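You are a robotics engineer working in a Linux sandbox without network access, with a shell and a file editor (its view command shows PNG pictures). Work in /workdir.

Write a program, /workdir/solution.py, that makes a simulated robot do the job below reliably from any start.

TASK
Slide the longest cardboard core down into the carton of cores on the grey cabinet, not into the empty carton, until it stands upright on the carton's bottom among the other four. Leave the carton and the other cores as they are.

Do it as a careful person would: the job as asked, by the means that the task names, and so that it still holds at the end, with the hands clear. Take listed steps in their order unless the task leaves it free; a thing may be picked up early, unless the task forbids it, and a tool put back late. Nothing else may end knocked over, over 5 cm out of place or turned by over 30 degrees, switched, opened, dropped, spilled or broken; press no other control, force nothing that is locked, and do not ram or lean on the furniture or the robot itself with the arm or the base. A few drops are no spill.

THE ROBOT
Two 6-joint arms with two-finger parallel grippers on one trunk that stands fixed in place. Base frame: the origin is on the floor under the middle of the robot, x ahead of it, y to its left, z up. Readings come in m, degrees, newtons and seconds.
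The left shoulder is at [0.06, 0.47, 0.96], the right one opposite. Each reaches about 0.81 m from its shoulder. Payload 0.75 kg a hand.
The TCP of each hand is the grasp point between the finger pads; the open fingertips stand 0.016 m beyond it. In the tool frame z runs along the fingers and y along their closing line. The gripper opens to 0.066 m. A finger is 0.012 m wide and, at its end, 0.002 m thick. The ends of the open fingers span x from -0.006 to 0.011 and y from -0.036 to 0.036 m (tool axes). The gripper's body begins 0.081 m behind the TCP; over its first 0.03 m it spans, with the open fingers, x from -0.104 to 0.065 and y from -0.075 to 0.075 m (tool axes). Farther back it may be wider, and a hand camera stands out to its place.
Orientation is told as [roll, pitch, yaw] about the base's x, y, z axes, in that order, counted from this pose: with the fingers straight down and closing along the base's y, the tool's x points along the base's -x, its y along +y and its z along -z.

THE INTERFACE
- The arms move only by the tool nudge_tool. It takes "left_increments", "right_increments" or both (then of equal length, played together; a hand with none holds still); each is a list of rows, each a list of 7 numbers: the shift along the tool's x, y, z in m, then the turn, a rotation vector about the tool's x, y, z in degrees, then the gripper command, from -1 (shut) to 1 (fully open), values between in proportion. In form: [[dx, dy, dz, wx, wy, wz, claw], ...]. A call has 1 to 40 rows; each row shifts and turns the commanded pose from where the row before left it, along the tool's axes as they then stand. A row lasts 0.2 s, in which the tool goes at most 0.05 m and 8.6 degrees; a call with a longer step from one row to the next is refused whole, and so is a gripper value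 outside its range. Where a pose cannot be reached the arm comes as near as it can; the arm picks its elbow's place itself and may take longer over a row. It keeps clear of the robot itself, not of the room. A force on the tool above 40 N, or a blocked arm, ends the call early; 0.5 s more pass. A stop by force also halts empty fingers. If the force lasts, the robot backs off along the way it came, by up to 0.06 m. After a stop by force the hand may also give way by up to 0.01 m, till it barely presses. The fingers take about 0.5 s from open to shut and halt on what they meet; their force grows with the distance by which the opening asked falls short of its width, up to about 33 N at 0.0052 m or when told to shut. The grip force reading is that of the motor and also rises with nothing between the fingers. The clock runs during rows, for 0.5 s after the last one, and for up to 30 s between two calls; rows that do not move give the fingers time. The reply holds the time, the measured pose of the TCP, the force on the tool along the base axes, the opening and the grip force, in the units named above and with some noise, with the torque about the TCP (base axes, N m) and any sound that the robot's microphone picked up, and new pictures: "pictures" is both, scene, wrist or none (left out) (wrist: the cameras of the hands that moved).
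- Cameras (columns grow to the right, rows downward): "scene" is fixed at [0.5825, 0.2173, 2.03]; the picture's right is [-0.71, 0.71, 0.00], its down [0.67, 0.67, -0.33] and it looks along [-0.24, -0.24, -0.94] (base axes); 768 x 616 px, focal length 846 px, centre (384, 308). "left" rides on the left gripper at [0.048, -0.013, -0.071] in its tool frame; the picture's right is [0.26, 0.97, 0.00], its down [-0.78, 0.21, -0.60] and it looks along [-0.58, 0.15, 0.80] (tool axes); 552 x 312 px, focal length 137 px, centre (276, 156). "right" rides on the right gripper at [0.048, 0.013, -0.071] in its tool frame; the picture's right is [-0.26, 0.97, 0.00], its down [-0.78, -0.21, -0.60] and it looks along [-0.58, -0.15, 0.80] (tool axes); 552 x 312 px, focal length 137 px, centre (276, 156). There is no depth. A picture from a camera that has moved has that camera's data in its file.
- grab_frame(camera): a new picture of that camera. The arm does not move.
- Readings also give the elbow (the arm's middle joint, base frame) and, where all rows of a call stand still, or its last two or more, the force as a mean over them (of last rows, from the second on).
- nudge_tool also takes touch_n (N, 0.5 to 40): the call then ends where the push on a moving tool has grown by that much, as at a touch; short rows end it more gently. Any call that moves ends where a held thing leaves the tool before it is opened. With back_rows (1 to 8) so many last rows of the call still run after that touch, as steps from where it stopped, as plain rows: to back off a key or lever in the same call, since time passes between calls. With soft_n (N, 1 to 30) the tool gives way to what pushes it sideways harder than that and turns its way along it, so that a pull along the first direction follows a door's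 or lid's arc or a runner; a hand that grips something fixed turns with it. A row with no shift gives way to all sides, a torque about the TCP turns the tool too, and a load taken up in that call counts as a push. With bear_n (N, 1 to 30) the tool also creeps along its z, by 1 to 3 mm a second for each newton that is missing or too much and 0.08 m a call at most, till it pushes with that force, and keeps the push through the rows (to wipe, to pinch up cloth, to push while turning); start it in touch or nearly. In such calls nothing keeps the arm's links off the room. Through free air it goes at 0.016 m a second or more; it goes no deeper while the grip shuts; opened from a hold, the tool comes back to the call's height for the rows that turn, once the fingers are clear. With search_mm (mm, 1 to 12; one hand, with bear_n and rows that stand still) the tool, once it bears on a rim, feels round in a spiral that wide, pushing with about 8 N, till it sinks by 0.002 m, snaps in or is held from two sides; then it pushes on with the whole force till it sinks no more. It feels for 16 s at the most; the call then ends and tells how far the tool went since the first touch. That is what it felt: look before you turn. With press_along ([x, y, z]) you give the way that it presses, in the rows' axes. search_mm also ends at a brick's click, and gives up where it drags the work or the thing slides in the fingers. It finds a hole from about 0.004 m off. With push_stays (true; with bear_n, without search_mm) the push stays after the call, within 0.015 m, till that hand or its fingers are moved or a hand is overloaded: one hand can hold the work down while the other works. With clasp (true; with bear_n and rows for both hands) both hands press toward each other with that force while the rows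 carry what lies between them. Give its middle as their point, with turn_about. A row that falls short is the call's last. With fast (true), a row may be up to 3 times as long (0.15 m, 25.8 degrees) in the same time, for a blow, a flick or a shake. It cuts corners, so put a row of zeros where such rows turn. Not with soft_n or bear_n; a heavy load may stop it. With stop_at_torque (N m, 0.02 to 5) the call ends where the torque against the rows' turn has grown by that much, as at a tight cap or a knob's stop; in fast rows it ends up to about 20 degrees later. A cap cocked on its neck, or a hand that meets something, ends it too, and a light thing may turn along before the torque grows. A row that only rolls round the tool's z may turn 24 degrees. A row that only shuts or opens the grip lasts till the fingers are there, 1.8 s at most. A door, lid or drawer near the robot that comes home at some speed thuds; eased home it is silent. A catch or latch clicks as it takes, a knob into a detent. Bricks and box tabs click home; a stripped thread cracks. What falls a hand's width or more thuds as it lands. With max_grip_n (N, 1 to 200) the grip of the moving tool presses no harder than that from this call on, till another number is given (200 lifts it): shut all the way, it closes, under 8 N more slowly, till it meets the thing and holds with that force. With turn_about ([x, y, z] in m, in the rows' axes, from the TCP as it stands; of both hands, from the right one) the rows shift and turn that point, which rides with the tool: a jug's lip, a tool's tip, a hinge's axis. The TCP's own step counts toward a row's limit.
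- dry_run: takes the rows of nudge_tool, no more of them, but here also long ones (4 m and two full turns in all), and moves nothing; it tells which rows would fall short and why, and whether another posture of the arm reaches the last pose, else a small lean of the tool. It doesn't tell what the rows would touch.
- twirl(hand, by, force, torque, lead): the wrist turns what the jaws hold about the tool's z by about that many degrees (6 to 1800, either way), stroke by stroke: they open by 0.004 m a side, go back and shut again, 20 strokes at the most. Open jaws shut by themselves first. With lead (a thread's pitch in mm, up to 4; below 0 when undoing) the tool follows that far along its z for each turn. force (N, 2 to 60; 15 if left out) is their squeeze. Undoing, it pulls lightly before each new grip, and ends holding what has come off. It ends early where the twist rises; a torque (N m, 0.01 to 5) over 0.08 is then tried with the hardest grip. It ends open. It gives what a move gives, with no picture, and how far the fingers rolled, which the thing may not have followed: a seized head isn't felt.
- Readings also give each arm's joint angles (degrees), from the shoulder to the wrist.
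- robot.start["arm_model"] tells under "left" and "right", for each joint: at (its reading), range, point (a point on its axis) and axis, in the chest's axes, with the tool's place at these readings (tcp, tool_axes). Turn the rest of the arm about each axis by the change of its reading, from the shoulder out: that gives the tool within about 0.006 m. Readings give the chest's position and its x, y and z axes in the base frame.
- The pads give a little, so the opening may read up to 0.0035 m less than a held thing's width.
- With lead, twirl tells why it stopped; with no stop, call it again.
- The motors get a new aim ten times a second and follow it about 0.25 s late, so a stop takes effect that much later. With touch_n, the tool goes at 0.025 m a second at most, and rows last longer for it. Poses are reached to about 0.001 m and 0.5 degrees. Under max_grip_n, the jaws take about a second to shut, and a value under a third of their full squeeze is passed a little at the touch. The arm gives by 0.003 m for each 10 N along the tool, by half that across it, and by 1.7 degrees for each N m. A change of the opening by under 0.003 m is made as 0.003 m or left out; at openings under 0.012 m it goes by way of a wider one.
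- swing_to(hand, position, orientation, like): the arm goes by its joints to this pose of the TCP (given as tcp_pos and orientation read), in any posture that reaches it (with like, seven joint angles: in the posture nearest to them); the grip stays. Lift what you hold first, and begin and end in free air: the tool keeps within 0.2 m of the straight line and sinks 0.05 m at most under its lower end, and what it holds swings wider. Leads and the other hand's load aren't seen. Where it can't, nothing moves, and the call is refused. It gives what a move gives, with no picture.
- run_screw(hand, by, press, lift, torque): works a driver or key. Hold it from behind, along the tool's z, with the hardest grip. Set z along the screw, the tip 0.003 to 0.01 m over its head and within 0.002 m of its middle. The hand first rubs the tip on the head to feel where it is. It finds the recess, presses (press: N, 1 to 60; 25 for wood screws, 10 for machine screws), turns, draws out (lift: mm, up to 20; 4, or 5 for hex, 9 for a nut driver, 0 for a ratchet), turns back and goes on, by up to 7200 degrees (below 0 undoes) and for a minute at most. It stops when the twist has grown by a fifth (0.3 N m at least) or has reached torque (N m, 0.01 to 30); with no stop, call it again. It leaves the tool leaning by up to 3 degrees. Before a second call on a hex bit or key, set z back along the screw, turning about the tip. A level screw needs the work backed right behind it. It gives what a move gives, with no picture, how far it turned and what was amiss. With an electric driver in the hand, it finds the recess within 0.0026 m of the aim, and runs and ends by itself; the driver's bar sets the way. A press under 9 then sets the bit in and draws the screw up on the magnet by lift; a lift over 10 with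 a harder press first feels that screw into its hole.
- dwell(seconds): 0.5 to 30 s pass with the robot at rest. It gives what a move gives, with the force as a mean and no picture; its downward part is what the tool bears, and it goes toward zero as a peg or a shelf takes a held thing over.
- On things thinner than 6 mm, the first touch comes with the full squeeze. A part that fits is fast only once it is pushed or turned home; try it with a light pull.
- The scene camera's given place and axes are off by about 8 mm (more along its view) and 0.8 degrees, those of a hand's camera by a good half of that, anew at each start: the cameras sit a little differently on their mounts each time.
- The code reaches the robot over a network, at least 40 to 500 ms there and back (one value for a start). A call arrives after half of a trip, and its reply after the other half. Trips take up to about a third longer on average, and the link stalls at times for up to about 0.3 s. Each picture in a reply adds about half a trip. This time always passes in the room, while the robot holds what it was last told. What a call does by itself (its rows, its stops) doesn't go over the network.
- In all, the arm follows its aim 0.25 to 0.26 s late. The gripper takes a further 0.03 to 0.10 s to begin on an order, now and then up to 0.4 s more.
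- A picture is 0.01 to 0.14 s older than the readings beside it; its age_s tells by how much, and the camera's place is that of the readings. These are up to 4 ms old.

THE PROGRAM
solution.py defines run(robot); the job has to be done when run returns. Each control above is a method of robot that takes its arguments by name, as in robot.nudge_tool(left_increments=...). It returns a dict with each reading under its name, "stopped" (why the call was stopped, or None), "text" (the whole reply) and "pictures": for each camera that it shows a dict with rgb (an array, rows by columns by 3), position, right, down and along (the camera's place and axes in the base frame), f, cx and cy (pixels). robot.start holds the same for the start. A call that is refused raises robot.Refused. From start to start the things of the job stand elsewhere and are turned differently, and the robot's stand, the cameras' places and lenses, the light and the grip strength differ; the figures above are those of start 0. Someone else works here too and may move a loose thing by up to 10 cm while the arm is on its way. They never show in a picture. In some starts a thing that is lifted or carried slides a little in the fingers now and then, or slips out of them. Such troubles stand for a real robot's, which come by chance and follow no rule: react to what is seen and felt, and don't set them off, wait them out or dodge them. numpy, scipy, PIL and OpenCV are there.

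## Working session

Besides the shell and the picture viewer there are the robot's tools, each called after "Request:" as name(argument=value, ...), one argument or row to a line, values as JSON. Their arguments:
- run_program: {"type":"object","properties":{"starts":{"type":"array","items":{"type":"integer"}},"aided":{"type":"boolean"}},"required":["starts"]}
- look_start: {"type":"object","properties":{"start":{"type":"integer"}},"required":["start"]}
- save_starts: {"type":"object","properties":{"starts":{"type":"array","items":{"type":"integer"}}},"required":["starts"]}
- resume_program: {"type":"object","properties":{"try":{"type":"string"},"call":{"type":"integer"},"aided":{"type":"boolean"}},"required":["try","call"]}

Start 0 reads:
clock: 0.0
left_tcp_pos: [0.3002, 0.4703, 1.1575]
left_orientation: [-0.1, 0.5, 0.1]
left_ft_force: [0.2, -0.4, 0.3]
left_moment: [-0.01, 0.0, 0.0]
left_grip_width: 0.0659
left_grasp_force: 0.0
left_joint angles: [-0.2, -19.3, 0.0, 90.9, 0.1, 108.9, -0.1]
left_elbow: [0.0169, 0.4701, 1.263]
right_tcp_pos: [0.2497, -0.1488, 1.2028]
right_orientation: [-0.6, 0.3, 0.0]
right_ft_force: [-0.4, 0.6, -0.2]
right_moment: [-0.04, 0.03, -0.01]
right_grip_width: 0.0659
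right_grasp_force: 0.2
right_joint angles: [59.5, 12.5, 0.0, 44.6, 0.0, 123.5, 59.4]
right_elbow: [0.123, -0.3641, 1.2399]
chest position: [-0.0002, 0.0, 0.9599]
chest axes: [[1.0, 0.0, 0.0], [0.0, 1.0, 0.0], [0.0, 0.0, 1.0]]
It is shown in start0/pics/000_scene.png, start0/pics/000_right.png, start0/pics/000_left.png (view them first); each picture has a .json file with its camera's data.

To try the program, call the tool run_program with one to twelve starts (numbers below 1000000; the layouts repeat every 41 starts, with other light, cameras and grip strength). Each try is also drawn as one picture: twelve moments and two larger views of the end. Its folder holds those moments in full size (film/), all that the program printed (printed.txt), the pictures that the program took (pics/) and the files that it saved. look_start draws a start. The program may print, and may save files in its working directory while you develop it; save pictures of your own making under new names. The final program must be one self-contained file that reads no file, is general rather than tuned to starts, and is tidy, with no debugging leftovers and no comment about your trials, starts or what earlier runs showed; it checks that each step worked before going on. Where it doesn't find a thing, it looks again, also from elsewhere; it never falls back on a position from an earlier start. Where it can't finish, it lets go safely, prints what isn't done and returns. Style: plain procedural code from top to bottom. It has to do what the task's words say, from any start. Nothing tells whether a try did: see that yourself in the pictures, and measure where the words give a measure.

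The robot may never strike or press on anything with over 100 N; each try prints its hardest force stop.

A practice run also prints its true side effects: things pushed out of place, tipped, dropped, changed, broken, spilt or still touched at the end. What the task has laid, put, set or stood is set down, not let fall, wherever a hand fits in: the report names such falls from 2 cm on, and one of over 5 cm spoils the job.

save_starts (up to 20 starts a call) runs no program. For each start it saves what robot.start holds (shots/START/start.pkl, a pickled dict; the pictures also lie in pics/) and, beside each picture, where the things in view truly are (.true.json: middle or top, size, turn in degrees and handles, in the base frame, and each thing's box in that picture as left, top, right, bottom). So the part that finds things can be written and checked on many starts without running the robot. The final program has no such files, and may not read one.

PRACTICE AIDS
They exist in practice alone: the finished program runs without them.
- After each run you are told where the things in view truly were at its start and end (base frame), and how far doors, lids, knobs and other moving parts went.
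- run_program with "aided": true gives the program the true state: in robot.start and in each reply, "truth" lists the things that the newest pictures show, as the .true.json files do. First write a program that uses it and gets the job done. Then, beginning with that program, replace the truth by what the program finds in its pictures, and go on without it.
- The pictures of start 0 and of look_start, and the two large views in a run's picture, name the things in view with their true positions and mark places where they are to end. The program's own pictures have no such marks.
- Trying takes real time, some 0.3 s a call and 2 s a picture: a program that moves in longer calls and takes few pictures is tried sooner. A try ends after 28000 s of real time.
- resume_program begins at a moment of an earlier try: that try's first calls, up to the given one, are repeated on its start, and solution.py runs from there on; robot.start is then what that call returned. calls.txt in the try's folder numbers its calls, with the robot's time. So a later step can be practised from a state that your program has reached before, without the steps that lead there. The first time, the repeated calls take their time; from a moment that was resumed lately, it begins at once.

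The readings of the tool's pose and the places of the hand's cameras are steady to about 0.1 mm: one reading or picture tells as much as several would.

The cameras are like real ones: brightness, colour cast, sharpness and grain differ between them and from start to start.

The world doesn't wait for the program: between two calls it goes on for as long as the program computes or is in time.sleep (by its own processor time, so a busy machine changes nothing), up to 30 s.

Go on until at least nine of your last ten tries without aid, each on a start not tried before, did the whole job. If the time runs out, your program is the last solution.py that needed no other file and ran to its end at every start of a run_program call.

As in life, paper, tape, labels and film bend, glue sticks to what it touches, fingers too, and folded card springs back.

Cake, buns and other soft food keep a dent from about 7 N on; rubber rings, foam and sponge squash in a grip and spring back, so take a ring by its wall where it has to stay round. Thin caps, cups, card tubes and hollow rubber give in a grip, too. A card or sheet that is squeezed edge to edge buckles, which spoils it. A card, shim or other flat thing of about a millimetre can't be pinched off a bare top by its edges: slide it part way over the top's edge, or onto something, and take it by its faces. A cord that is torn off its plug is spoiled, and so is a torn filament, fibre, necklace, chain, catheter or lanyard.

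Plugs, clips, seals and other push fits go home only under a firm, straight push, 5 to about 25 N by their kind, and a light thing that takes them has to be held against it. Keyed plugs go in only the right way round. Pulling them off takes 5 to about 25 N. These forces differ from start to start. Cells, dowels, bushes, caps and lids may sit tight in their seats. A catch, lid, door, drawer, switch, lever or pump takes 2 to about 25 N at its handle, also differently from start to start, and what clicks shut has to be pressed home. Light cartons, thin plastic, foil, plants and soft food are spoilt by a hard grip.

```bash
cd /workdir && ls -laR . | head -50 && cat start0/pics/*.json; nproc; free -g; python3 -c "import cv2, scipy, numpy; print(cv2.__version__, scipy.__version__, numpy.__version__)"
```

```text
.:
total 16
drwxr-xr-x  4 agent agent 4096 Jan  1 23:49 .
drwxr-xr-x 22 root  root  4096 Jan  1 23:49 ..
drwxr-xr-x  2 agent agent 4096 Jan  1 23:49 pics
drwxr-xr-x  3 agent agent 4096 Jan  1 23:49 start0

./pics:
total 8
drwxr-xr-x 2 agent agent 4096 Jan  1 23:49 .
drwxr-xr-x 4 agent agent 4096 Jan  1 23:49 ..

./start0:
total 12
drwxr-xr-x 3 agent agent 4096 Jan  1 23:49 .
drwxr-xr-x 4 agent agent 4096 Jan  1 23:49 ..
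drwxr-xr-x 2 agent agent 4096 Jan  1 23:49 pics

./start0/pics:
total 1160
drwxr-xr-x 2 agent agent   4096 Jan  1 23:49 .
drwxr-xr-x 3 agent agent   4096 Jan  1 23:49 ..
-rw-r--r-- 1 agent agent    197 Jan  1  1970 000_left.json
-rw-r--r-- 1 agent agent 262474 Jan  1  1970 000_left.png
-rw-r--r-- 1 agent agent    200 Jan  1  1970 000_right.json
-rw-r--r-- 1 agent agent 198267 Jan  1  1970 000_right.png
-rw-r--r-- 1 agent agent    196 Jan  1  1970 000_scene.json
-rw-r--r-- 1 agent agent 699620 Jan  1  1970 000_scene.png
{"position": [0.2528, 0.4552, 1.2294], "right": [-0.257, 0.9665, -0.0003], "down": [0.7812, 0.2079, 0.5886], "along": [0.5689, 0.151, -0.8084], "f": 136.6, "cx": 276.0, "cy": 156.0, "age_s": 0.039}{"position": [0.2009, -0.1338, 1.2735], "right": [0.2559, 0.9666, -0.0132], "down": [0.779, -0.1981, 0.5948], "along": [0.5723, -0.1626, -0.8037], "f": 136.6, "cx": 276.0, "cy": 156.0, "age_s": 0.046}{"position": [0.5825, 0.2173, 2.03], "right": [-0.7085, 0.7057, 0.0], "down": [0.6653, 0.6679, -0.3336], "along": [-0.2354, -0.2364, -0.9427], "f": 846.2, "cx": 384.0, "cy": 308.0, "age_s": 0.046}2
               total        used        free      shared  buff/cache   available
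Mem:               3           0           3           0           0           3
Swap:              0           0           0
4.12.0 1.16.1 2.3.5
```

View /workdir/start0/pics/000_scene.png

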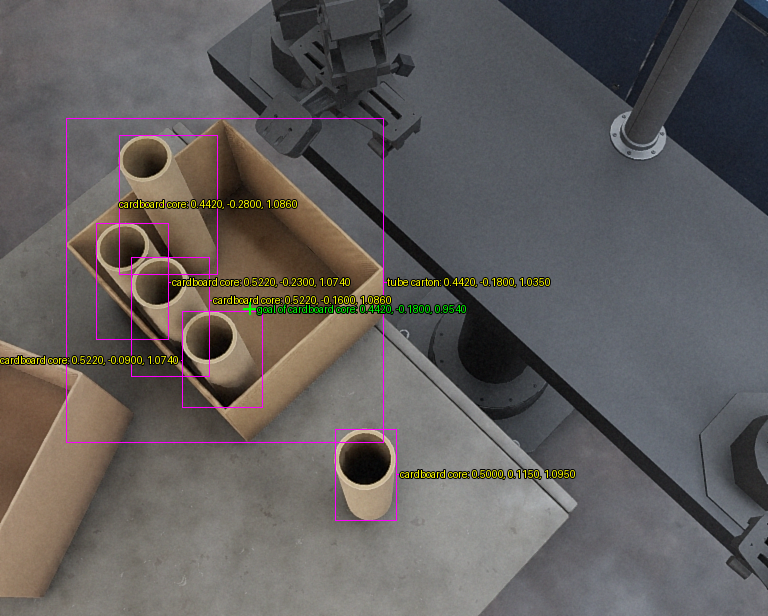

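View /workdir/start0/pics/000_right.png

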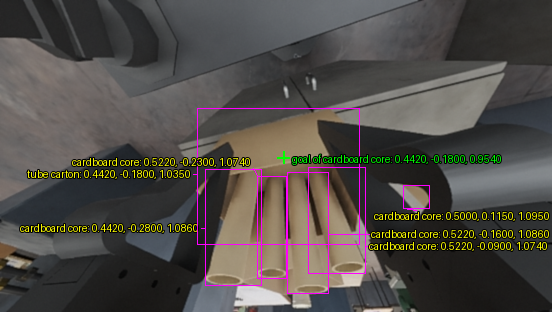

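View /workdir/start0/pics/000_left.png

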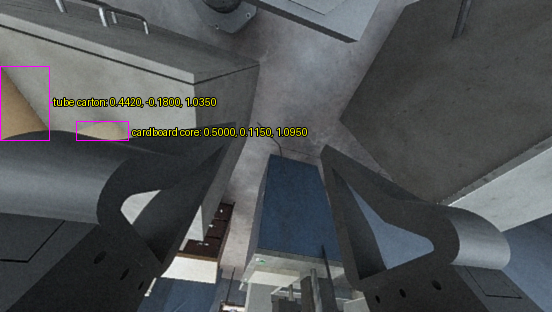

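Request:
save_starts(
  starts=[0,1,2,3,4,5,6,7,8,9,10,11,12,13,14,15,16,17,18,19],
)

```text
shots/0: start.pkl, pics/000_scene.true.json, pics/000_right.true.json, pics/000_left.true.json
shots/1: start.pkl, pics/000_scene.true.json, pics/000_right.true.json, pics/000_left.true.json
shots/2: start.pkl, pics/000_scene.true.json, pics/000_right.true.json, pics/000_left.true.json
shots/3: start.pkl, pics/000_scene.true.json, pics/000_right.true.json, pics/000_left.true.json
shots/4: start.pkl, pics/000_scene.true.json, pics/000_right.true.json, pics/000_left.true.json
shots/5: start.pkl, pics/000_scene.true.json, pics/000_right.true.json, pics/000_left.true.json
shots/6: start.pkl, pics/000_scene.true.json, pics/000_right.true.json, pics/000_left.true.json
shots/7: start.pkl, pics/000_scene.true.json, pics/000_right.true.json, pics/000_left.true.json
shots/8: start.pkl, pics/000_scene.true.json, pics/000_right.true.json, pics/000_left.true.json
shots/9: start.pkl, pics/000_scene.true.json, pics/000_right.true.json, pics/000_left.true.json
shots/10: start.pkl, pics/000_scene.true.json, pics/000_right.true.json, pics/000_left.true.json
shots/11: start.pkl, pics/000_scene.true.json, pics/000_right.true.json, pics/000_left.true.json
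shots/12: start.pkl, pics/000_scene.true.json, pics/000_right.true.json, pics/000_left.true.json
shots/13: start.pkl, pics/000_scene.true.json, pics/000_right.true.json, pics/000_left.true.json
shots/14: start.pkl, pics/000_scene.true.json, pics/000_right.true.json, pics/000_left.true.json
shots/15: start.pkl, pics/000_scene.true.json, pics/000_right.true.json, pics/000_left.true.json
shots/16: start.pkl, pics/000_scene.true.json, pics/000_right.true.json, pics/000_left.true.json
shots/17: start.pkl, pics/000_scene.true.json, pics/000_right.true.json, pics/000_left.true.json
shots/18: start.pkl, pics/000_scene.true.json, pics/000_right.true.json, pics/000_left.true.json
shots/19: start.pkl, pics/000_scene.true.json, pics/000_right.true.json, pics/000_left.true.json
```

```bash
cd /workdir && ls shots/0 shots/0/pics && cat shots/0/pics/000_scene.true.json && python3 -c "
import pickle
s=pickle.load(open('shots/0/start.pkl','rb'))
for k,v in s.items():
    if k=='pictures':
        for c,p in v.items(): print(c,{a:(b if a!='rgb' else b.shape) for a,b in p.items()})
    else: print(k,':',v)
"
```

```text
shots/0:
pics
start.pkl

shots/0/pics:
000_left.json
000_left.png
000_left.true.json
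000_right.json
000_right.png
000_right.true.json
000_scene.json
000_scene.png
000_scene.true.json
{"time_s": 0.0, "things": [{"name": "cardboard core", "centre": [0.5, 0.115, 1.095], "size": [0.056, 0.056, 0.29], "yaw": 157.0, "tilt": 0, "foot_top_z": [0.95, 1.24], "box": [335, 429, 396, 520]}, {"name": "scrap carton", "top": [0.442, -0.18, 0.954], "size": [0.272, 0.232], "yaw": 90.0}, {"name": "cardboard core", "centre": [0.442, -0.28, 1.086], "size": [0.056, 0.056, 0.265], "yaw": 90.0, "tilt": 0, "foot_top_z": [0.954, 1.219], "box": [119, 135, 217, 274]}, {"name": "tube carton", "centre": [0.442, -0.18, 1.035], "size": [0.28, 0.24, 0.17], "yaw": 90.0, "tilt": 0, "foot_top_z": [0.95, 1.12], "box": [66, 118, 383, 442]}, {"name": "cardboard core", "centre": [0.522, -0.16, 1.086], "size": [0.056, 0.056, 0.265], "yaw": 90.0, "tilt": 0, "foot_top_z": [0.954, 1.219], "box": [131, 257, 209, 376]}, {"name": "cardboard core", "centre": [0.522, -0.09, 1.074], "size": [0.056, 0.056, 0.24], "yaw": 90.0, "tilt": 0, "foot_top_z": [0.954, 1.194], "box": [182, 311, 262, 407]}, {"name": "cardboard core", "centre": [0.522, -0.23, 1.074], "size": [0.056, 0.056, 0.24], "yaw": 90.0, "tilt": 0, "foot_top_z": [0.954, 1.194], "box": [96, 223, 168, 339]}]}stopped : None
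text : clock: 0.0
left_tcp_pos: [0.3002, 0.4703, 1.1575]
left_orientation: [-0.1, 0.5, 0.1]
left_ft_force: [0.2, -0.4, 0.3]
left_moment: [-0.01, 0.0, 0.0]
left_grip_width: 0.0659
left_grasp_force: 0.0
left_joint angles: [-0.2, -19.3, 0.0, 90.9, 0.1, 108.9, -0.1]
left_elbow: [0.0169, 0.4701, 1.263]
right_tcp_pos: [0.2497, -0.1488, 1.2028]
right_orientation: [-0.6, 0.3, 0.0]
right_ft_force: [-0.4, 0.6, -0.2]
right_moment: [-0.04, 0.03, -0.01]
right_grip_width: 0.0659
right_grasp_force: 0.2
right_joint angles: [59.5, 12.5, 0.0, 44.6, 0.0, 123.5, 59.4]
right_elbow: [0.123, -0.3641, 1.2399]
chest position: [-0.0002, 0.0, 0.9599]
chest axes: [[1.0, 0.0, 0.0], [0.0, 1.0, 0.0], [0.0, 0.0, 1.0]]
clock : 0.0
left_tcp_pos : [0.3002, 0.4703, 1.1575]
left_orientation : [-0.1, 0.5, 0.1]
left_ft_force : [0.2, -0.4, 0.3]
left_moment : [-0.01, 0.0, 0.0]
left_grip_width : 0.0659
left_grasp_force : 0.0
left_joint angles : [-0.2, -19.3, 0.0, 90.9, 0.1, 108.9, -0.1]
left_elbow : [0.0169, 0.4701, 1.263]
right_tcp_pos : [0.2497, -0.1488, 1.2028]
right_orientation : [-0.6, 0.3, 0.0]
right_ft_force : [-0.4, 0.6, -0.2]
right_moment : [-0.04, 0.03, -0.01]
right_grip_width : 0.0659
right_grasp_force : 0.2
right_joint angles : [59.5, 12.5, 0.0, 44.6, 0.0, 123.5, 59.4]
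right_elbow : [0.123, -0.3641, 1.2399]
chest position : [-0.0002, 0.0, 0.9599]
chest axes : [[1.0, 0.0, 0.0], [0.0, 1.0, 0.0], [0.0, 0.0, 1.0]]
scene {'position': array([0.5825, 0.2173, 2.03  ]), 'right': array([-0.7085,  0.7057,  0.    ]), 'down': array([ 0.6653,  0.6679, -0.3336]), 'along': array([-0.2354, -0.2364, -0.9427]), 'f': 846.2, 'cx': 384.0, 'cy': 308.0, 'age_s': 0.046, 'rgb': (616, 768, 3)}
right {'position': array([ 0.2009, -0.1338,  1.2735]), 'right': array([ 0.2559,  0.9666, -0.0132]), 'down': array([ 0.779 , -0.1981,  0.5948]), 'along': array([ 0.5723, -0.1626, -0.8037]), 'f': 136.6, 'cx': 276.0, 'cy': 156.0, 'age_s': 0.046, 'rgb': (312, 552, 3)}
left {'position': array([0.2528, 0.4552, 1.2294]), 'right': array([-2.570e-01,  9.665e-01, -3.000e-04]), 'down': array([0.7812, 0.2079, 0.5886]), 'along': array([ 0.5689,  0.151 , -0.8084]), 'f': 136.6, 'cx': 276.0, 'cy': 156.0, 'age_s': 0.039, 'rgb': (312, 552, 3)}
arm_model : {'left': {'at': [-0.2, -19.26, 0.0, 90.94, 0.12, 108.88, -0.14], 'range': [[-175.0, 175.0], [-104.0, 70.0], [0.0, 0.0], [2.0, 178.0], [-175.0, 175.0], [-105.0, 126.0], [-175.0, 175.0]], 'point': [[0.06, 0.47, -0.048], [0.06, 0.47, 0.0], [0.06, 0.47, 0.0], [0.0173, 0.4699, 0.3029], [0.2071, 0.4705, 0.3657], [0.3021, 0.4708, 0.3971], [0.301, 0.4706, 0.2924]], 'axis': [[0.0, 0.0, -1.0], [-0.0035, 1.0, 0.0], [0.0, 0.0, 0.0], [-0.0035, 1.0, 0.0], [-0.9493, -0.0033, -0.3143], [-0.0028, 1.0, -0.0019], [0.0098, 0.0019, 1.0]], 'slides': [False, False, False, False, False, False, False], 'tcp': [0.3002, 0.4704, 0.1974], 'tool_axes': [[-1.0, -0.0012, 0.009], [-0.0012, 1.0, -0.0019], [-0.009, -0.0019, -1.0]]}, 'right': {'at': [59.45, 12.54, 0.0, 44.65, -0.05, 123.52, 59.38], 'range': [[-175.0, 175.0], [-104.0, 70.0], [0.0, 0.0], [2.0, 178.0], [-175.0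, 175.0], [-105.0, 126.0], [-175.0, 175.0]], 'point': [[0.06, -0.47, -0.0481], [0.06, -0.47, 0.0], [0.06, -0.47, 0.0], [0.1226, -0.3639, 0.2799], [0.2081, -0.2191, 0.3883], [0.2508, -0.1467, 0.4425], [0.2502, -0.1479, 0.3378]], 'axis': [[0.0, 0.0, 1.0], [-0.8612, 0.5082, 0.0], [0.0, 0.0, 0.0], [-0.8612, 0.5082, 0.0], [0.4271, 0.7238, 0.542], [-0.861, 0.5086, -0.0007], [-0.0056, -0.0109, -0.9999]], 'slides': [False, False, False, False, False, False, False], 'tcp': [0.2497, -0.1489, 0.2428], 'tool_axes': [[-1.0, 0.0, 0.0048], [0.0, 0.9999, -0.0109], [-0.0048, -0.0109, -0.9999]]}}
```

Request:
save_starts(
  starts=[20,21,22,23,24,25,26,27],
)

```text
shots/20: start.pkl, pics/000_scene.true.json, pics/000_right.true.json, pics/000_left.true.json
shots/21: start.pkl, pics/000_scene.true.json, pics/000_right.true.json, pics/000_left.true.json
shots/22: start.pkl, pics/000_scene.true.json, pics/000_right.true.json, pics/000_left.true.json
shots/23: start.pkl, pics/000_scene.true.json, pics/000_right.true.json, pics/000_left.true.json
shots/24: start.pkl, pics/000_scene.true.json, pics/000_right.true.json, pics/000_left.true.json
shots/25: start.pkl, pics/000_scene.true.json, pics/000_right.true.json, pics/000_left.true.json
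shots/26: start.pkl, pics/000_scene.true.json, pics/000_right.true.json, pics/000_left.true.json
shots/27: start.pkl, pics/000_scene.true.json, pics/000_right.true.json, pics/000_left.true.json
```

```bash
cd /workdir && cat > dump.py <<'E'
import pickle, json, sys, numpy as np
for i in range(28):
    s=pickle.load(open(f'shots/{i}/start.pkl','rb'))
    t=json.load(open(f'shots/{i}/pics/000_scene.true.json'))
    p=s['pictures']['scene']
    print('==',i,'cam',p['position'],p['along'],p['f'],p['rgb'].shape,'L',s['left_tcp_pos'],'R',s['right_tcp_pos'],s['right_orientation'], 'chest', s['chest position'])
    for th in t['things']:
        print('   ',th['name'],th.get('centre',th.get('top')),th['size'],th['yaw'],th.get('tilt'),th.get('foot_top_z'))
E
python3 dump.py
```

```text
== 0 cam [0.5825 0.2173 2.03  ] [-0.2354 -0.2364 -0.9427] 846.2 (616, 768, 3) L [0.3002, 0.4703, 1.1575] R [0.2497, -0.1488, 1.2028] [-0.6, 0.3, 0.0] chest [-0.0002, 0.0, 0.9599]
    cardboard core [0.5, 0.115, 1.095] [0.056, 0.056, 0.29] 157.0 0 [0.95, 1.24]
    scrap carton [0.442, -0.18, 0.954] [0.272, 0.232] 90.0 None None
    cardboard core [0.442, -0.28, 1.086] [0.056, 0.056, 0.265] 90.0 0 [0.954, 1.219]
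    tube carton [0.442, -0.18, 1.035] [0.28, 0.24, 0.17] 90.0 0 [0.95, 1.12]
    cardboard core [0.522, -0.16, 1.086] [0.056, 0.056, 0.265] 90.0 0 [0.954, 1.219]
    cardboard core [0.522, -0.09, 1.074] [0.056, 0.056, 0.24] 90.0 0 [0.954, 1.194]
    cardboard core [0.522, -0.23, 1.074] [0.056, 0.056, 0.24] 90.0 0 [0.954, 1.194]
== 1 cam [0.4551 0.2661 2.0272] [-0.1368 -0.3272 -0.935 ] 846.2 (616, 768, 3) L [0.3003, 0.4705, 1.1574] R [0.2998, -0.4702, 1.1579] [-0.1, 0.4, -0.2] chest [-0.0002, -0.0, 0.9601]
    cardboard core [0.421, 0.123, 1.095] [0.056, 0.056, 0.29] -10.0 0 [0.95, 1.24]
    scrap carton [0.51, -0.23, 0.954] [0.272, 0.232] 90.0 None None
    cardboard core [0.51, -0.33, 1.086] [0.056, 0.056, 0.265] 90.0 0 [0.954, 1.219]
    tube carton [0.51, -0.23, 1.035] [0.28, 0.24, 0.17] 90.0 0 [0.95, 1.12]
    cardboard core [0.59, -0.28, 1.074] [0.056, 0.056, 0.24] 90.0 0 [0.954, 1.194]
    cardboard core [0.59, -0.21, 1.086] [0.056, 0.056, 0.265] 90.0 0 [0.954, 1.219]
    cardboard core [0.59, -0.14, 1.074] [0.056, 0.056, 0.24] 90.0 0 [0.954, 1.194]
== 2 cam [0.5292 0.1144 2.1639] [-0.1386 -0.1306 -0.9817] 846.2 (616, 768, 3) L [0.2484, 0.665, 1.194] R [0.3002, -0.4697, 1.1575] [-0.1, 0.5, -0.2] chest [0.0001, -0.0002, 0.96]
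    cardboard core [0.505, 0.163, 1.095] [0.056, 0.056, 0.29] -2.0 0 [0.95, 1.24]
    scrap carton [0.46, -0.11, 0.954] [0.272, 0.232] 90.0 None None
    cardboard core [0.46, -0.21, 1.086] [0.056, 0.056, 0.265] 90.0 0 [0.954, 1.219]
    cardboard core [0.54, -0.16, 1.074] [0.056, 0.056, 0.24] 90.0 0 [0.954, 1.194]
    tube carton [0.46, -0.11, 1.035] [0.28, 0.24, 0.17] 90.0 0 [0.95, 1.12]
== 3 cam [0.4601 0.1195 2.1125] [-0.0866 -0.1538 -0.9843] 846.2 (616, 768, 3) L [0.3002, 0.4697, 1.157] R [0.3028, -0.184, 1.2025] [-0.5, 0.3, 0.1] chest [-0.0001, -0.0, 0.96]
    cardboard core [0.415, 0.067, 1.095] [0.056, 0.056, 0.29] 87.0 0 [0.95, 1.24]
    scrap carton [0.56, -0.223, 0.954] [0.272, 0.232] 90.0 None None
    cardboard core [0.56, -0.323, 1.086] [0.056, 0.056, 0.265] 90.0 0 [0.954, 1.219]
    tube carton [0.56, -0.223, 1.035] [0.28, 0.24, 0.17] 90.0 0 [0.95, 1.12]
    cardboard core [0.64, -0.203, 1.086] [0.056, 0.056, 0.265] 90.0 0 [0.954, 1.219]
    cardboard core [0.64, -0.133, 1.074] [0.056, 0.056, 0.24] 90.0 0 [0.954, 1.194]
    cardboard core [0.64, -0.273, 1.074] [0.056, 0.056, 0.24] 90.0 0 [0.954, 1.194]
== 4 cam [0.5655 0.193  2.0331] [-0.251  -0.217  -0.9433] 846.2 (616, 768, 3) L [0.3003, 0.4705, 1.1579] R [0.3002, -0.47, 1.1574] [0.0, 0.5, -0.2] chest [0.0001, -0.0001, 0.96]
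    cardboard core [0.412, 0.108, 1.095] [0.056, 0.056, 0.29] 52.0 0 [0.95, 1.24]
    scrap carton [0.51, -0.111, 0.954] [0.272, 0.232] 90.0 None None
    cardboard core [0.51, -0.211, 1.086] [0.056, 0.056, 0.265] 90.0 0 [0.954, 1.219]
    cardboard core [0.59, -0.161, 1.074] [0.056, 0.056, 0.24] 90.0 0 [0.954, 1.194]
    tube carton [0.51, -0.111, 1.035] [0.28, 0.24, 0.17] 90.0 0 [0.95, 1.12]
== 5 cam [-0.4377 -1.1529  1.7807] [ 0.5606  0.7262 -0.3981] 846.2 (616, 768, 3) L [0.3002, 0.4699, 1.1575] R [0.2575, -0.1351, 1.2017] [-0.5, 0.2, 0.0] chest [0.0001, 0.0, 0.96]
    cardboard core [0.634, 0.05, 1.095] [0.056, 0.056, 0.29] -86.0 0 [0.95, 1.24]
    cardboard core [0.56, -0.249, 1.086] [0.056, 0.056, 0.265] 90.0 0 [0.954, 1.219]
    tube carton [0.56, -0.149, 1.035] [0.28, 0.24, 0.17] 90.0 0 [0.95, 1.12]
    cardboard core [0.64, -0.129, 1.086] [0.056, 0.056, 0.265] 90.0 0 [0.954, 1.219]
    cardboard core [0.64, -0.199, 1.074] [0.056, 0.056, 0.24] 90.0 0 [0.954, 1.194]
    cardboard core [0.64, -0.059, 1.074] [0.056, 0.056, 0.24] 90.0 0 [0.954, 1.194]
== 6 cam [ 0.9467 -0.7315  1.4102] [-0.6828  0.626  -0.3766] 750.9 (616, 768, 3) L [0.3002, 0.4701, 1.157] R [0.3001, -0.4694, 1.1579] [0.1, 0.4, -0.1] chest [0.0, -0.0, 0.9602]
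    cardboard core [0.446, 0.101, 1.095] [0.056, 0.056, 0.29] -57.0 0 [0.95, 1.24]
    cardboard core [0.56, -0.202, 1.086] [0.056, 0.056, 0.265] 90.0 0 [0.954, 1.219]
== 7 cam [0.523  0.4291 2.1337] [-0.1646 -0.3498 -0.9223] 846.2 (616, 768, 3) L [0.2273, 0.6832, 1.1957] R [0.2999, -0.4699, 1.1574] [0.0, 0.6, 0.1] chest [0.0, -0.0, 0.9601]
    cardboard core [0.495, 0.227, 1.095] [0.056, 0.056, 0.29] -150.0 0 [0.95, 1.24]
    scrap carton [0.46, -0.074, 0.954] [0.272, 0.232] 90.0 None None
    cardboard core [0.46, -0.174, 1.086] [0.056, 0.056, 0.265] 90.0 0 [0.954, 1.219]
    cardboard core [0.54, -0.124, 1.074] [0.056, 0.056, 0.24] 90.0 0 [0.954, 1.194]
== 8 cam [0.5037 0.0676 2.0893] [-0.0227 -0.0531 -0.9983] 846.2 (616, 768, 3) L [0.3003, 0.4696, 1.1576] R [0.3002, -0.4699, 1.1574] [0.1, 0.5, -0.1] chest [0.0001, -0.0, 0.9601]
    cardboard core [0.648, 0.157, 1.095] [0.056, 0.056, 0.29] 116.0 0 [0.95, 1.24]
    scrap carton [0.51, -0.104, 0.954] [0.272, 0.232] 90.0 None None
    cardboard core [0.51, -0.204, 1.086] [0.056, 0.056, 0.265] 90.0 0 [0.954, 1.219]
    cardboard core [0.59, -0.154, 1.074] [0.056, 0.056, 0.24] 90.0 0 [0.954, 1.194]
    tube carton [0.51, -0.104, 1.035] [0.28, 0.24, 0.17] 90.0 0 [0.95, 1.12]
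== 9 cam [0.3465 0.2004 2.0444] [-0.0127 -0.1603 -0.987 ] 846.2 (616, 768, 3) L [0.3, 0.4702, 1.1582] R [0.3007, -0.4701, 1.1572] [-0.1, 0.4, -0.2] chest [-0.0001, -0.0, 0.96]
    cardboard core [0.438, 0.239, 1.095] [0.056, 0.056, 0.29] -142.0 0 [0.95, 1.24]
    scrap carton [0.493, -0.13, 0.954] [0.272, 0.232] 90.0 None None
    cardboard core [0.493, -0.23, 1.086] [0.056, 0.056, 0.265] 90.0 0 [0.954, 1.219]
    cardboard core [0.573, -0.18, 1.074] [0.056, 0.056, 0.24] 90.0 0 [0.954, 1.194]
    tube carton [0.493, -0.13, 1.035] [0.28, 0.24, 0.17] 90.0 0 [0.95, 1.12]
== 10 cam [0.4002 0.1868 2.0748] [-0.0861 -0.2406 -0.9668] 846.2 (616, 768, 3) L [0.3001, 0.4706, 1.1575] R [0.2991, -0.1917, 1.2029] [-0.5, 0.3, 0.0] chest [-0.0001, -0.0001, 0.96]
    cardboard core [0.441, 0.099, 1.095] [0.056, 0.056, 0.29] -100.0 0 [0.95, 1.24]
    scrap carton [0.46, -0.218, 0.954] [0.272, 0.232] 90.0 None None
    cardboard core [0.46, -0.318, 1.086] [0.056, 0.056, 0.265] 90.0 0 [0.954, 1.219]
    tube carton [0.46, -0.218, 1.035] [0.28, 0.24, 0.17] 90.0 0 [0.95, 1.12]
    cardboard core [0.54, -0.198, 1.086] [0.056, 0.056, 0.265] 90.0 0 [0.954, 1.219]
    cardboard core [0.54, -0.128, 1.074] [0.056, 0.056, 0.24] 90.0 0 [0.954, 1.194]
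    cardboard core [0.54, -0.268, 1.074] [0.056, 0.056, 0.24] 90.0 0 [0.954, 1.194]
== 11 cam [0.6316 0.1153 2.0433] [-0.3209 -0.0164 -0.947 ] 783.7 (616, 768, 3) L [0.3001, 0.4701, 1.1575] R [0.2935, -0.1998, 1.203] [-0.5, 0.3, 0.0] chest [-0.0001, -0.0001, 0.9599]
    cardboard core [0.475, 0.092, 1.095] [0.056, 0.056, 0.29] -83.0 0 [0.95, 1.24]
    scrap carton [0.46, -0.203, 0.954] [0.272, 0.232] 90.0 None None
    cardboard core [0.46, -0.303, 1.086] [0.056, 0.056, 0.265] 90.0 0 [0.954, 1.219]
    tube carton [0.46, -0.203, 1.035] [0.28, 0.24, 0.17] 90.0 0 [0.95, 1.12]
    cardboard core [0.54, -0.183, 1.086] [0.056, 0.056, 0.265] 90.0 0 [0.954, 1.219]
    cardboard core [0.54, -0.253, 1.074] [0.056, 0.056, 0.24] 90.0 0 [0.954, 1.194]
    cardboard core [0.54, -0.113, 1.074] [0.056, 0.056, 0.24] 90.0 0 [0.954, 1.194]
== 12 cam [ 0.0682 -0.812   1.3834] [ 0.4088  0.856  -0.3165] 846.2 (616, 768, 3) L [0.3002, 0.4705, 1.1968] R [0.2484, -0.1502, 1.2023] [-0.6, 0.4, 0.1] chest [0.0, 0.0, 0.9598]
    cardboard core [0.413, 0.1, 1.095] [0.056, 0.056, 0.29] 43.0 0 [0.95, 1.24]
    tube carton [0.457, -0.23, 1.035] [0.28, 0.24, 0.17] 90.0 0 [0.95, 1.12]
    cardboard core [0.457, -0.33, 1.086] [0.056, 0.056, 0.265] 90.0 0 [0.954, 1.219]
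    cardboard core [0.537, -0.14, 1.074] [0.056, 0.056, 0.24] 90.0 0 [0.954, 1.194]
    cardboard core [0.537, -0.21, 1.086] [0.056, 0.056, 0.265] 90.0 0 [0.954, 1.219]
    cardboard core [0.537, -0.28, 1.074] [0.056, 0.056, 0.24] 90.0 0 [0.954, 1.194]
== 13 cam [ 0.1999 -0.037   2.0937] [ 0.1473 -0.0676 -0.9868] 846.2 (616, 768, 3) L [0.3003, 0.4696, 1.1571] R [0.3061, -0.2855, 1.2032] [-0.4, 0.5, 0.0] chest [-0.0002, -0.0001, 0.96]
    cardboard core [0.378, -0.035, 1.095] [0.056, 0.056, 0.29] -121.0 0 [0.95, 1.24]
    scrap carton [0.51, -0.239, 0.954] [0.272, 0.232] 90.0 None None
    cardboard core [0.51, -0.339, 1.086] [0.056, 0.056, 0.265] 90.0 0 [0.954, 1.219]
    tube carton [0.51, -0.239, 1.035] [0.28, 0.24, 0.17] 90.0 0 [0.95, 1.12]
    cardboard core [0.59, -0.289, 1.074] [0.056, 0.056, 0.24] 90.0 0 [0.954, 1.194]
    cardboard core [0.59, -0.219, 1.086] [0.056, 0.056, 0.265] 90.0 0 [0.954, 1.219]
    cardboard core [0.59, -0.149, 1.074] [0.056, 0.056, 0.24] 90.0 0 [0.954, 1.194]
== 14 cam [0.3697 0.0419 2.0776] [ 0.0121 -0.0797 -0.9967] 846.2 (616, 768, 3) L [0.3, 0.4702, 1.1573] R [0.3002, -0.4704, 1.1577] [0.0, 0.4, 0.0] chest [-0.0001, 0.0001, 0.9599]
    cardboard core [0.458, 0.128, 1.095] [0.056, 0.056, 0.29] -166.0 0 [0.95, 1.24]
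    scrap carton [0.56, -0.196, 0.954] [0.272, 0.232] 90.0 None None
    cardboard core [0.56, -0.296, 1.086] [0.056, 0.056, 0.265] 90.0 0 [0.954, 1.219]
    tube carton [0.56, -0.196, 1.035] [0.28, 0.24, 0.17] 90.0 0 [0.95, 1.12]
    cardboard core [0.64, -0.246, 1.074] [0.056, 0.056, 0.24] 90.0 0 [0.954, 1.194]
== 15 cam [0.5887 0.098  2.0576] [-0.1724 -0.2057 -0.9633] 846.2 (616, 768, 3) L [0.3003, 0.47, 1.158] R [0.2846, -0.2112, 1.2034] [-0.2, 0.4, 0.1] chest [0.0002, -0.0, 0.96]
    cardboard core [0.545, 0.039, 1.095] [0.056, 0.056, 0.29] 1.0 0 [0.95, 1.24]
    scrap carton [0.51, -0.189, 0.954] [0.272, 0.232] 90.0 None None
    cardboard core [0.51, -0.289, 1.086] [0.056, 0.056, 0.265] 90.0 0 [0.954, 1.219]
    tube carton [0.51, -0.189, 1.035] [0.28, 0.24, 0.17] 90.0 0 [0.95, 1.12]
    cardboard core [0.59, -0.169, 1.086] [0.056, 0.056, 0.265] 90.0 0 [0.954, 1.219]
    cardboard core [0.59, -0.239, 1.074] [0.056, 0.056, 0.24] 90.0 0 [0.954, 1.194]
    cardboard core [0.59, -0.099, 1.074] [0.056, 0.056, 0.24] 90.0 0 [0.954, 1.194]
== 16 cam [ 0.5555 -0.0183  2.0931] [-0.0588  0.027  -0.9979] 846.2 (616, 768, 3) L [0.3005, 0.4702, 1.1573] R [0.3002, -0.4702, 1.1572] [0.1, 0.5, -0.2] chest [0.0001, 0.0001, 0.96]
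    cardboard core [0.606, 0.141, 1.095] [0.056, 0.056, 0.29] -5.0 0 [0.95, 1.24]
    scrap carton [0.56, -0.133, 0.954] [0.272, 0.232] 90.0 None None
    cardboard core [0.56, -0.233, 1.086] [0.056, 0.056, 0.265] 90.0 0 [0.954, 1.219]
== 17 cam [0.3315 0.0933 2.0655] [ 0.0319 -0.123  -0.9919] 846.2 (616, 768, 3) L [0.3002, 0.4696, 1.157] R [0.3003, -0.4701, 1.1577] [-0.1, 0.5, 0.2] chest [-0.0002, -0.0, 0.9599]
    cardboard core [0.477, 0.151, 1.095] [0.056, 0.056, 0.29] -172.0 0 [0.95, 1.24]
    scrap carton [0.46, -0.19, 0.954] [0.272, 0.232] 90.0 None None
    cardboard core [0.46, -0.29, 1.086] [0.056, 0.056, 0.265] 90.0 0 [0.954, 1.219]
    cardboard core [0.54, -0.24, 1.074] [0.056, 0.056, 0.24] 90.0 0 [0.954, 1.194]
    tube carton [0.46, -0.19, 1.035] [0.28, 0.24, 0.17] 90.0 0 [0.95, 1.12]
    cardboard core [0.54, -0.17, 1.086] [0.056, 0.056, 0.265] 90.0 0 [0.954, 1.219]
    cardboard core [0.54, -0.1, 1.074] [0.056, 0.056, 0.24] 90.0 0 [0.954, 1.194]
== 18 cam [0.3077 0.0832 2.069 ] [ 0.1266 -0.0473 -0.9908] 846.2 (616, 768, 3) L [0.2996, 0.47, 1.1576] R [0.3005, -0.4701, 1.1573] [0.2, 0.5, 0.1] chest [-0.0001, -0.0001, 0.9599]
    cardboard core [0.52, 0.17, 1.095] [0.056, 0.056, 0.29] 75.0 0 [0.95, 1.24]
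    scrap carton [0.51, -0.059, 0.954] [0.272, 0.232] 90.0 None None
    cardboard core [0.51, -0.159, 1.086] [0.056, 0.056, 0.265] 90.0 0 [0.954, 1.219]
== 19 cam [ 0.4358 -0.0595  2.0632] [-0.1031  0.0228 -0.9944] 761.6 (616, 768, 3) L [0.3005, 0.4694, 1.1573] R [0.3004, -0.4698, 1.158] [0.1, 0.4, 0.2] chest [-0.0002, -0.0, 0.9599]
    cardboard core [0.373, 0.09, 1.095] [0.056, 0.056, 0.29] 51.0 0 [0.95, 1.24]
    scrap carton [0.51, -0.158, 0.954] [0.272, 0.232] 90.0 None None
    cardboard core [0.51, -0.258, 1.086] [0.056, 0.056, 0.265] 90.0 0 [0.954, 1.219]
    cardboard core [0.59, -0.208, 1.074] [0.056, 0.056, 0.24] 90.0 0 [0.954, 1.194]
    tube carton [0.51, -0.158, 1.035] [0.28, 0.24, 0.17] 90.0 0 [0.95, 1.12]
    cardboard core [0.59, -0.138, 1.086] [0.056, 0.056, 0.265] 90.0 0 [0.954, 1.219]
== 20 cam [0.629  0.3998 2.1503] [-0.1183 -0.3195 -0.9402] 846.2 (616, 768, 3) L [0.2274, 0.683, 1.1958] R [0.3003, -0.4693, 1.1571] [0.1, 0.6, 0.2] chest [0.0002, 0.0002, 0.9599]
    cardboard core [0.622, 0.248, 1.095] [0.056, 0.056, 0.29] -39.0 0 [0.95, 1.24]
    scrap carton [0.56, -0.058, 0.954] [0.272, 0.232] 90.0 None None
    cardboard core [0.56, -0.158, 1.086] [0.056, 0.056, 0.265] 90.0 0 [0.954, 1.219]
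== 21 cam [0.2134 0.2974 2.267 ] [ 0.0877 -0.2694 -0.959 ] 846.2 (616, 768, 3) L [0.2552, 0.1399, 1.2023] R [0.3005, -0.4702, 1.1577] [-0.1, 0.4, 0.2] chest [0.0, 0.0001, 0.96]
    cardboard core [0.368, 0.189, 1.095] [0.056, 0.056, 0.29] 52.0 0 [0.95, 1.24]
    scrap carton [0.463, -0.18, 0.954] [0.272, 0.232] 90.0 None None
    cardboard core [0.463, -0.28, 1.086] [0.056, 0.056, 0.265] 90.0 0 [0.954, 1.219]
    cardboard core [0.543, -0.23, 1.074] [0.056, 0.056, 0.24] 90.0 0 [0.954, 1.194]
    tube carton [0.463, -0.18, 1.035] [0.28, 0.24, 0.17] 90.0 0 [0.95, 1.12]
    cardboard core [0.543, -0.09, 1.074] [0.056, 0.056, 0.24] 90.0 0 [0.954, 1.194]
    cardboard core [0.543, -0.16, 1.086] [0.056, 0.056, 0.265] 90.0 0 [0.954, 1.219]
== 22 cam [ 0.4833 -0.0318  2.0702] [-0.0835  0.027  -0.9961] 846.2 (616, 768, 3) L [0.2997, 0.4705, 1.1575] R [0.3, -0.4701, 1.1577] [-0.1, 0.5, 0.2] chest [-0.0, -0.0001, 0.96]
    cardboard core [0.469, 0.105, 1.095] [0.056, 0.056, 0.29] 54.0 0 [0.95, 1.24]
    scrap carton [0.51, -0.11, 0.954] [0.272, 0.232] 90.0 None None
    cardboard core [0.51, -0.21, 1.086] [0.056, 0.056, 0.265] 90.0 0 [0.954, 1.219]
    cardboard core [0.59, -0.16, 1.074] [0.056, 0.056, 0.24] 90.0 0 [0.954, 1.194]
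    tube carton [0.51, -0.11, 1.035] [0.28, 0.24, 0.17] 90.0 0 [0.95, 1.12]
== 23 cam [0.5706 0.0954 1.9753] [-0.1794  0.0079 -0.9837] 846.2 (616, 768, 3) L [0.2795, 0.2176, 1.2025] R [0.3002, -0.4698, 1.1575] [-0.1, 0.5, 0.2] chest [-0.0001, -0.0001, 0.96]
    cardboard core [0.519, 0.242, 1.095] [0.056, 0.056, 0.29] 140.0 0 [0.95, 1.24]
    scrap carton [0.56, -0.05, 0.954] [0.272, 0.232] 90.0 None None
    cardboard core [0.56, -0.15, 1.086] [0.056, 0.056, 0.265] 90.0 0 [0.954, 1.219]
    cardboard core [0.64, 0.04, 1.074] [0.056, 0.056, 0.24] 90.0 0 [0.954, 1.194]
    tube carton [0.56, -0.05, 1.035] [0.28, 0.24, 0.17] 90.0 0 [0.95, 1.12]
== 24 cam [0.4962 0.0349 2.0768] [-0.1242 -0.0574 -0.9906] 846.2 (616, 768, 3) L [0.3001, 0.4704, 1.1576] R [0.3003, -0.47, 1.1577] [0.0, 0.4, 0.1] chest [0.0, -0.0001, 0.9599]
    cardboard core [0.494, 0.145, 1.095] [0.056, 0.056, 0.29] -34.0 0 [0.95, 1.24]
    scrap carton [0.51, -0.199, 0.954] [0.272, 0.232] 90.0 None None
    cardboard core [0.51, -0.299, 1.086] [0.056, 0.056, 0.265] 90.0 0 [0.954, 1.219]
    tube carton [0.51, -0.199, 1.035] [0.28, 0.24, 0.17] 90.0 0 [0.95, 1.12]
    cardboard core [0.59, -0.249, 1.074] [0.056, 0.056, 0.24] 90.0 0 [0.954, 1.194]
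    cardboard core [0.59, -0.179, 1.086] [0.056, 0.056, 0.265] 90.0 0 [0.954, 1.219]
== 25 cam [-0.1174 -0.018   1.5065] [ 0.7292 -0.1465 -0.6685] 354.3 (616, 768, 3) L [0.3004, 0.4696, 1.1574] R [0.2973, -0.1936, 1.2026] [-0.5, 0.4, 0.0] chest [0.0002, -0.0001, 0.9601]
    cardboard core [0.461, 0.051, 1.095] [0.056, 0.056, 0.29] -77.0 0 [0.95, 1.24]
    scrap carton [0.437, -0.18, 0.954] [0.272, 0.232] 90.0 None None
    cardboard core [0.437, -0.28, 1.086] [0.056, 0.056, 0.265] 90.0 0 [0.954, 1.219]
    tube carton [0.437, -0.18, 1.035] [0.28, 0.24, 0.17] 90.0 0 [0.95, 1.12]
    cardboard core [0.517, -0.16, 1.086] [0.056, 0.056, 0.265] 90.0 0 [0.954, 1.219]
    cardboard core [0.517, -0.23, 1.074] [0.056, 0.056, 0.24] 90.0 0 [0.954, 1.194]
    cardboard core [0.517, -0.09, 1.074] [0.056, 0.056, 0.24] 90.0 0 [0.954, 1.194]
== 26 cam [ 0.2384 -0.1541  2.0782] [ 0.1175  0.12   -0.9858] 846.2 (616, 768, 3) L [0.2998, 0.4705, 1.1577] R [0.2744, -0.2242, 1.2028] [-0.5, 0.4, 0.1] chest [-0.0, 0.0001, 0.9601]
    cardboard core [0.371, 0.012, 1.095] [0.056, 0.056, 0.29] -113.0 0 [0.95, 1.24]
    scrap carton [0.51, -0.223, 0.954] [0.272, 0.232] 90.0 None None
    cardboard core [0.51, -0.323, 1.086] [0.056, 0.056, 0.265] 90.0 0 [0.954, 1.219]
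    tube carton [0.51, -0.223, 1.035] [0.28, 0.24, 0.17] 90.0 0 [0.95, 1.12]
    cardboard core [0.59, -0.203, 1.086] [0.056, 0.056, 0.265] 90.0 0 [0.954, 1.219]
    cardboard core [0.59, -0.273, 1.074] [0.056, 0.056, 0.24] 90.0 0 [0.954, 1.194]
    cardboard core [0.59, -0.133, 1.074] [0.056, 0.056, 0.24] 90.0 0 [0.954, 1.194]
== 27 cam [ 0.2499 -0.8982  1.3945] [ 0.3072  0.8883 -0.3415] 808.3 (616, 768, 3) L [0.3002, 0.4698, 1.1573] R [0.2662, -0.2341, 1.2029] [-0.5, 0.4, 0.0] chest [0.0001, -0.0001, 0.96]
    cardboard core [0.491, 0.038, 1.095] [0.056, 0.056, 0.29] -104.0 0 [0.95, 1.24]
    cardboard core [0.56, -0.392, 1.086] [0.056, 0.056, 0.265] 90.0 0 [0.954, 1.219]
    tube carton [0.56, -0.292, 1.035] [0.28, 0.24, 0.17] 90.0 0 [0.95, 1.12]
    cardboard core [0.64, -0.272, 1.086] [0.056, 0.056, 0.265] 90.0 0 [0.954, 1.219]
    cardboard core [0.64, -0.202, 1.074] [0.056, 0.056, 0.24] 90.0 0 [0.954, 1.194]
    cardboard core [0.64, -0.342, 1.074] [0.056, 0.056, 0.24] 90.0 0 [0.954, 1.194]
```

```bash
cd /workdir && mkdir -p viz && python3 -c "
import pickle, numpy as np, cv2
for b in range(0,28,6):
    ims=[]
    for i in range(b,b+6):
        if i<28:
            s=pickle.load(open(f'shots/{i}/start.pkl','rb'))
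            im=s['pictures']['scene']['rgb'][:,:,::-1].copy()
            im=cv2.resize(im,(640,513))
            cv2.putText(im,str(i),(10,30),0,1,(0,255,0),2)
        else: im=np.zeros((513,640,3),np.uint8)
        ims.append(im)
    cv2.imwrite(f'viz/m{b}.png',np.vstack([np.hstack(ims[:3]),np.hstack(ims[3:])]))
"
```

```text
(no output)
```

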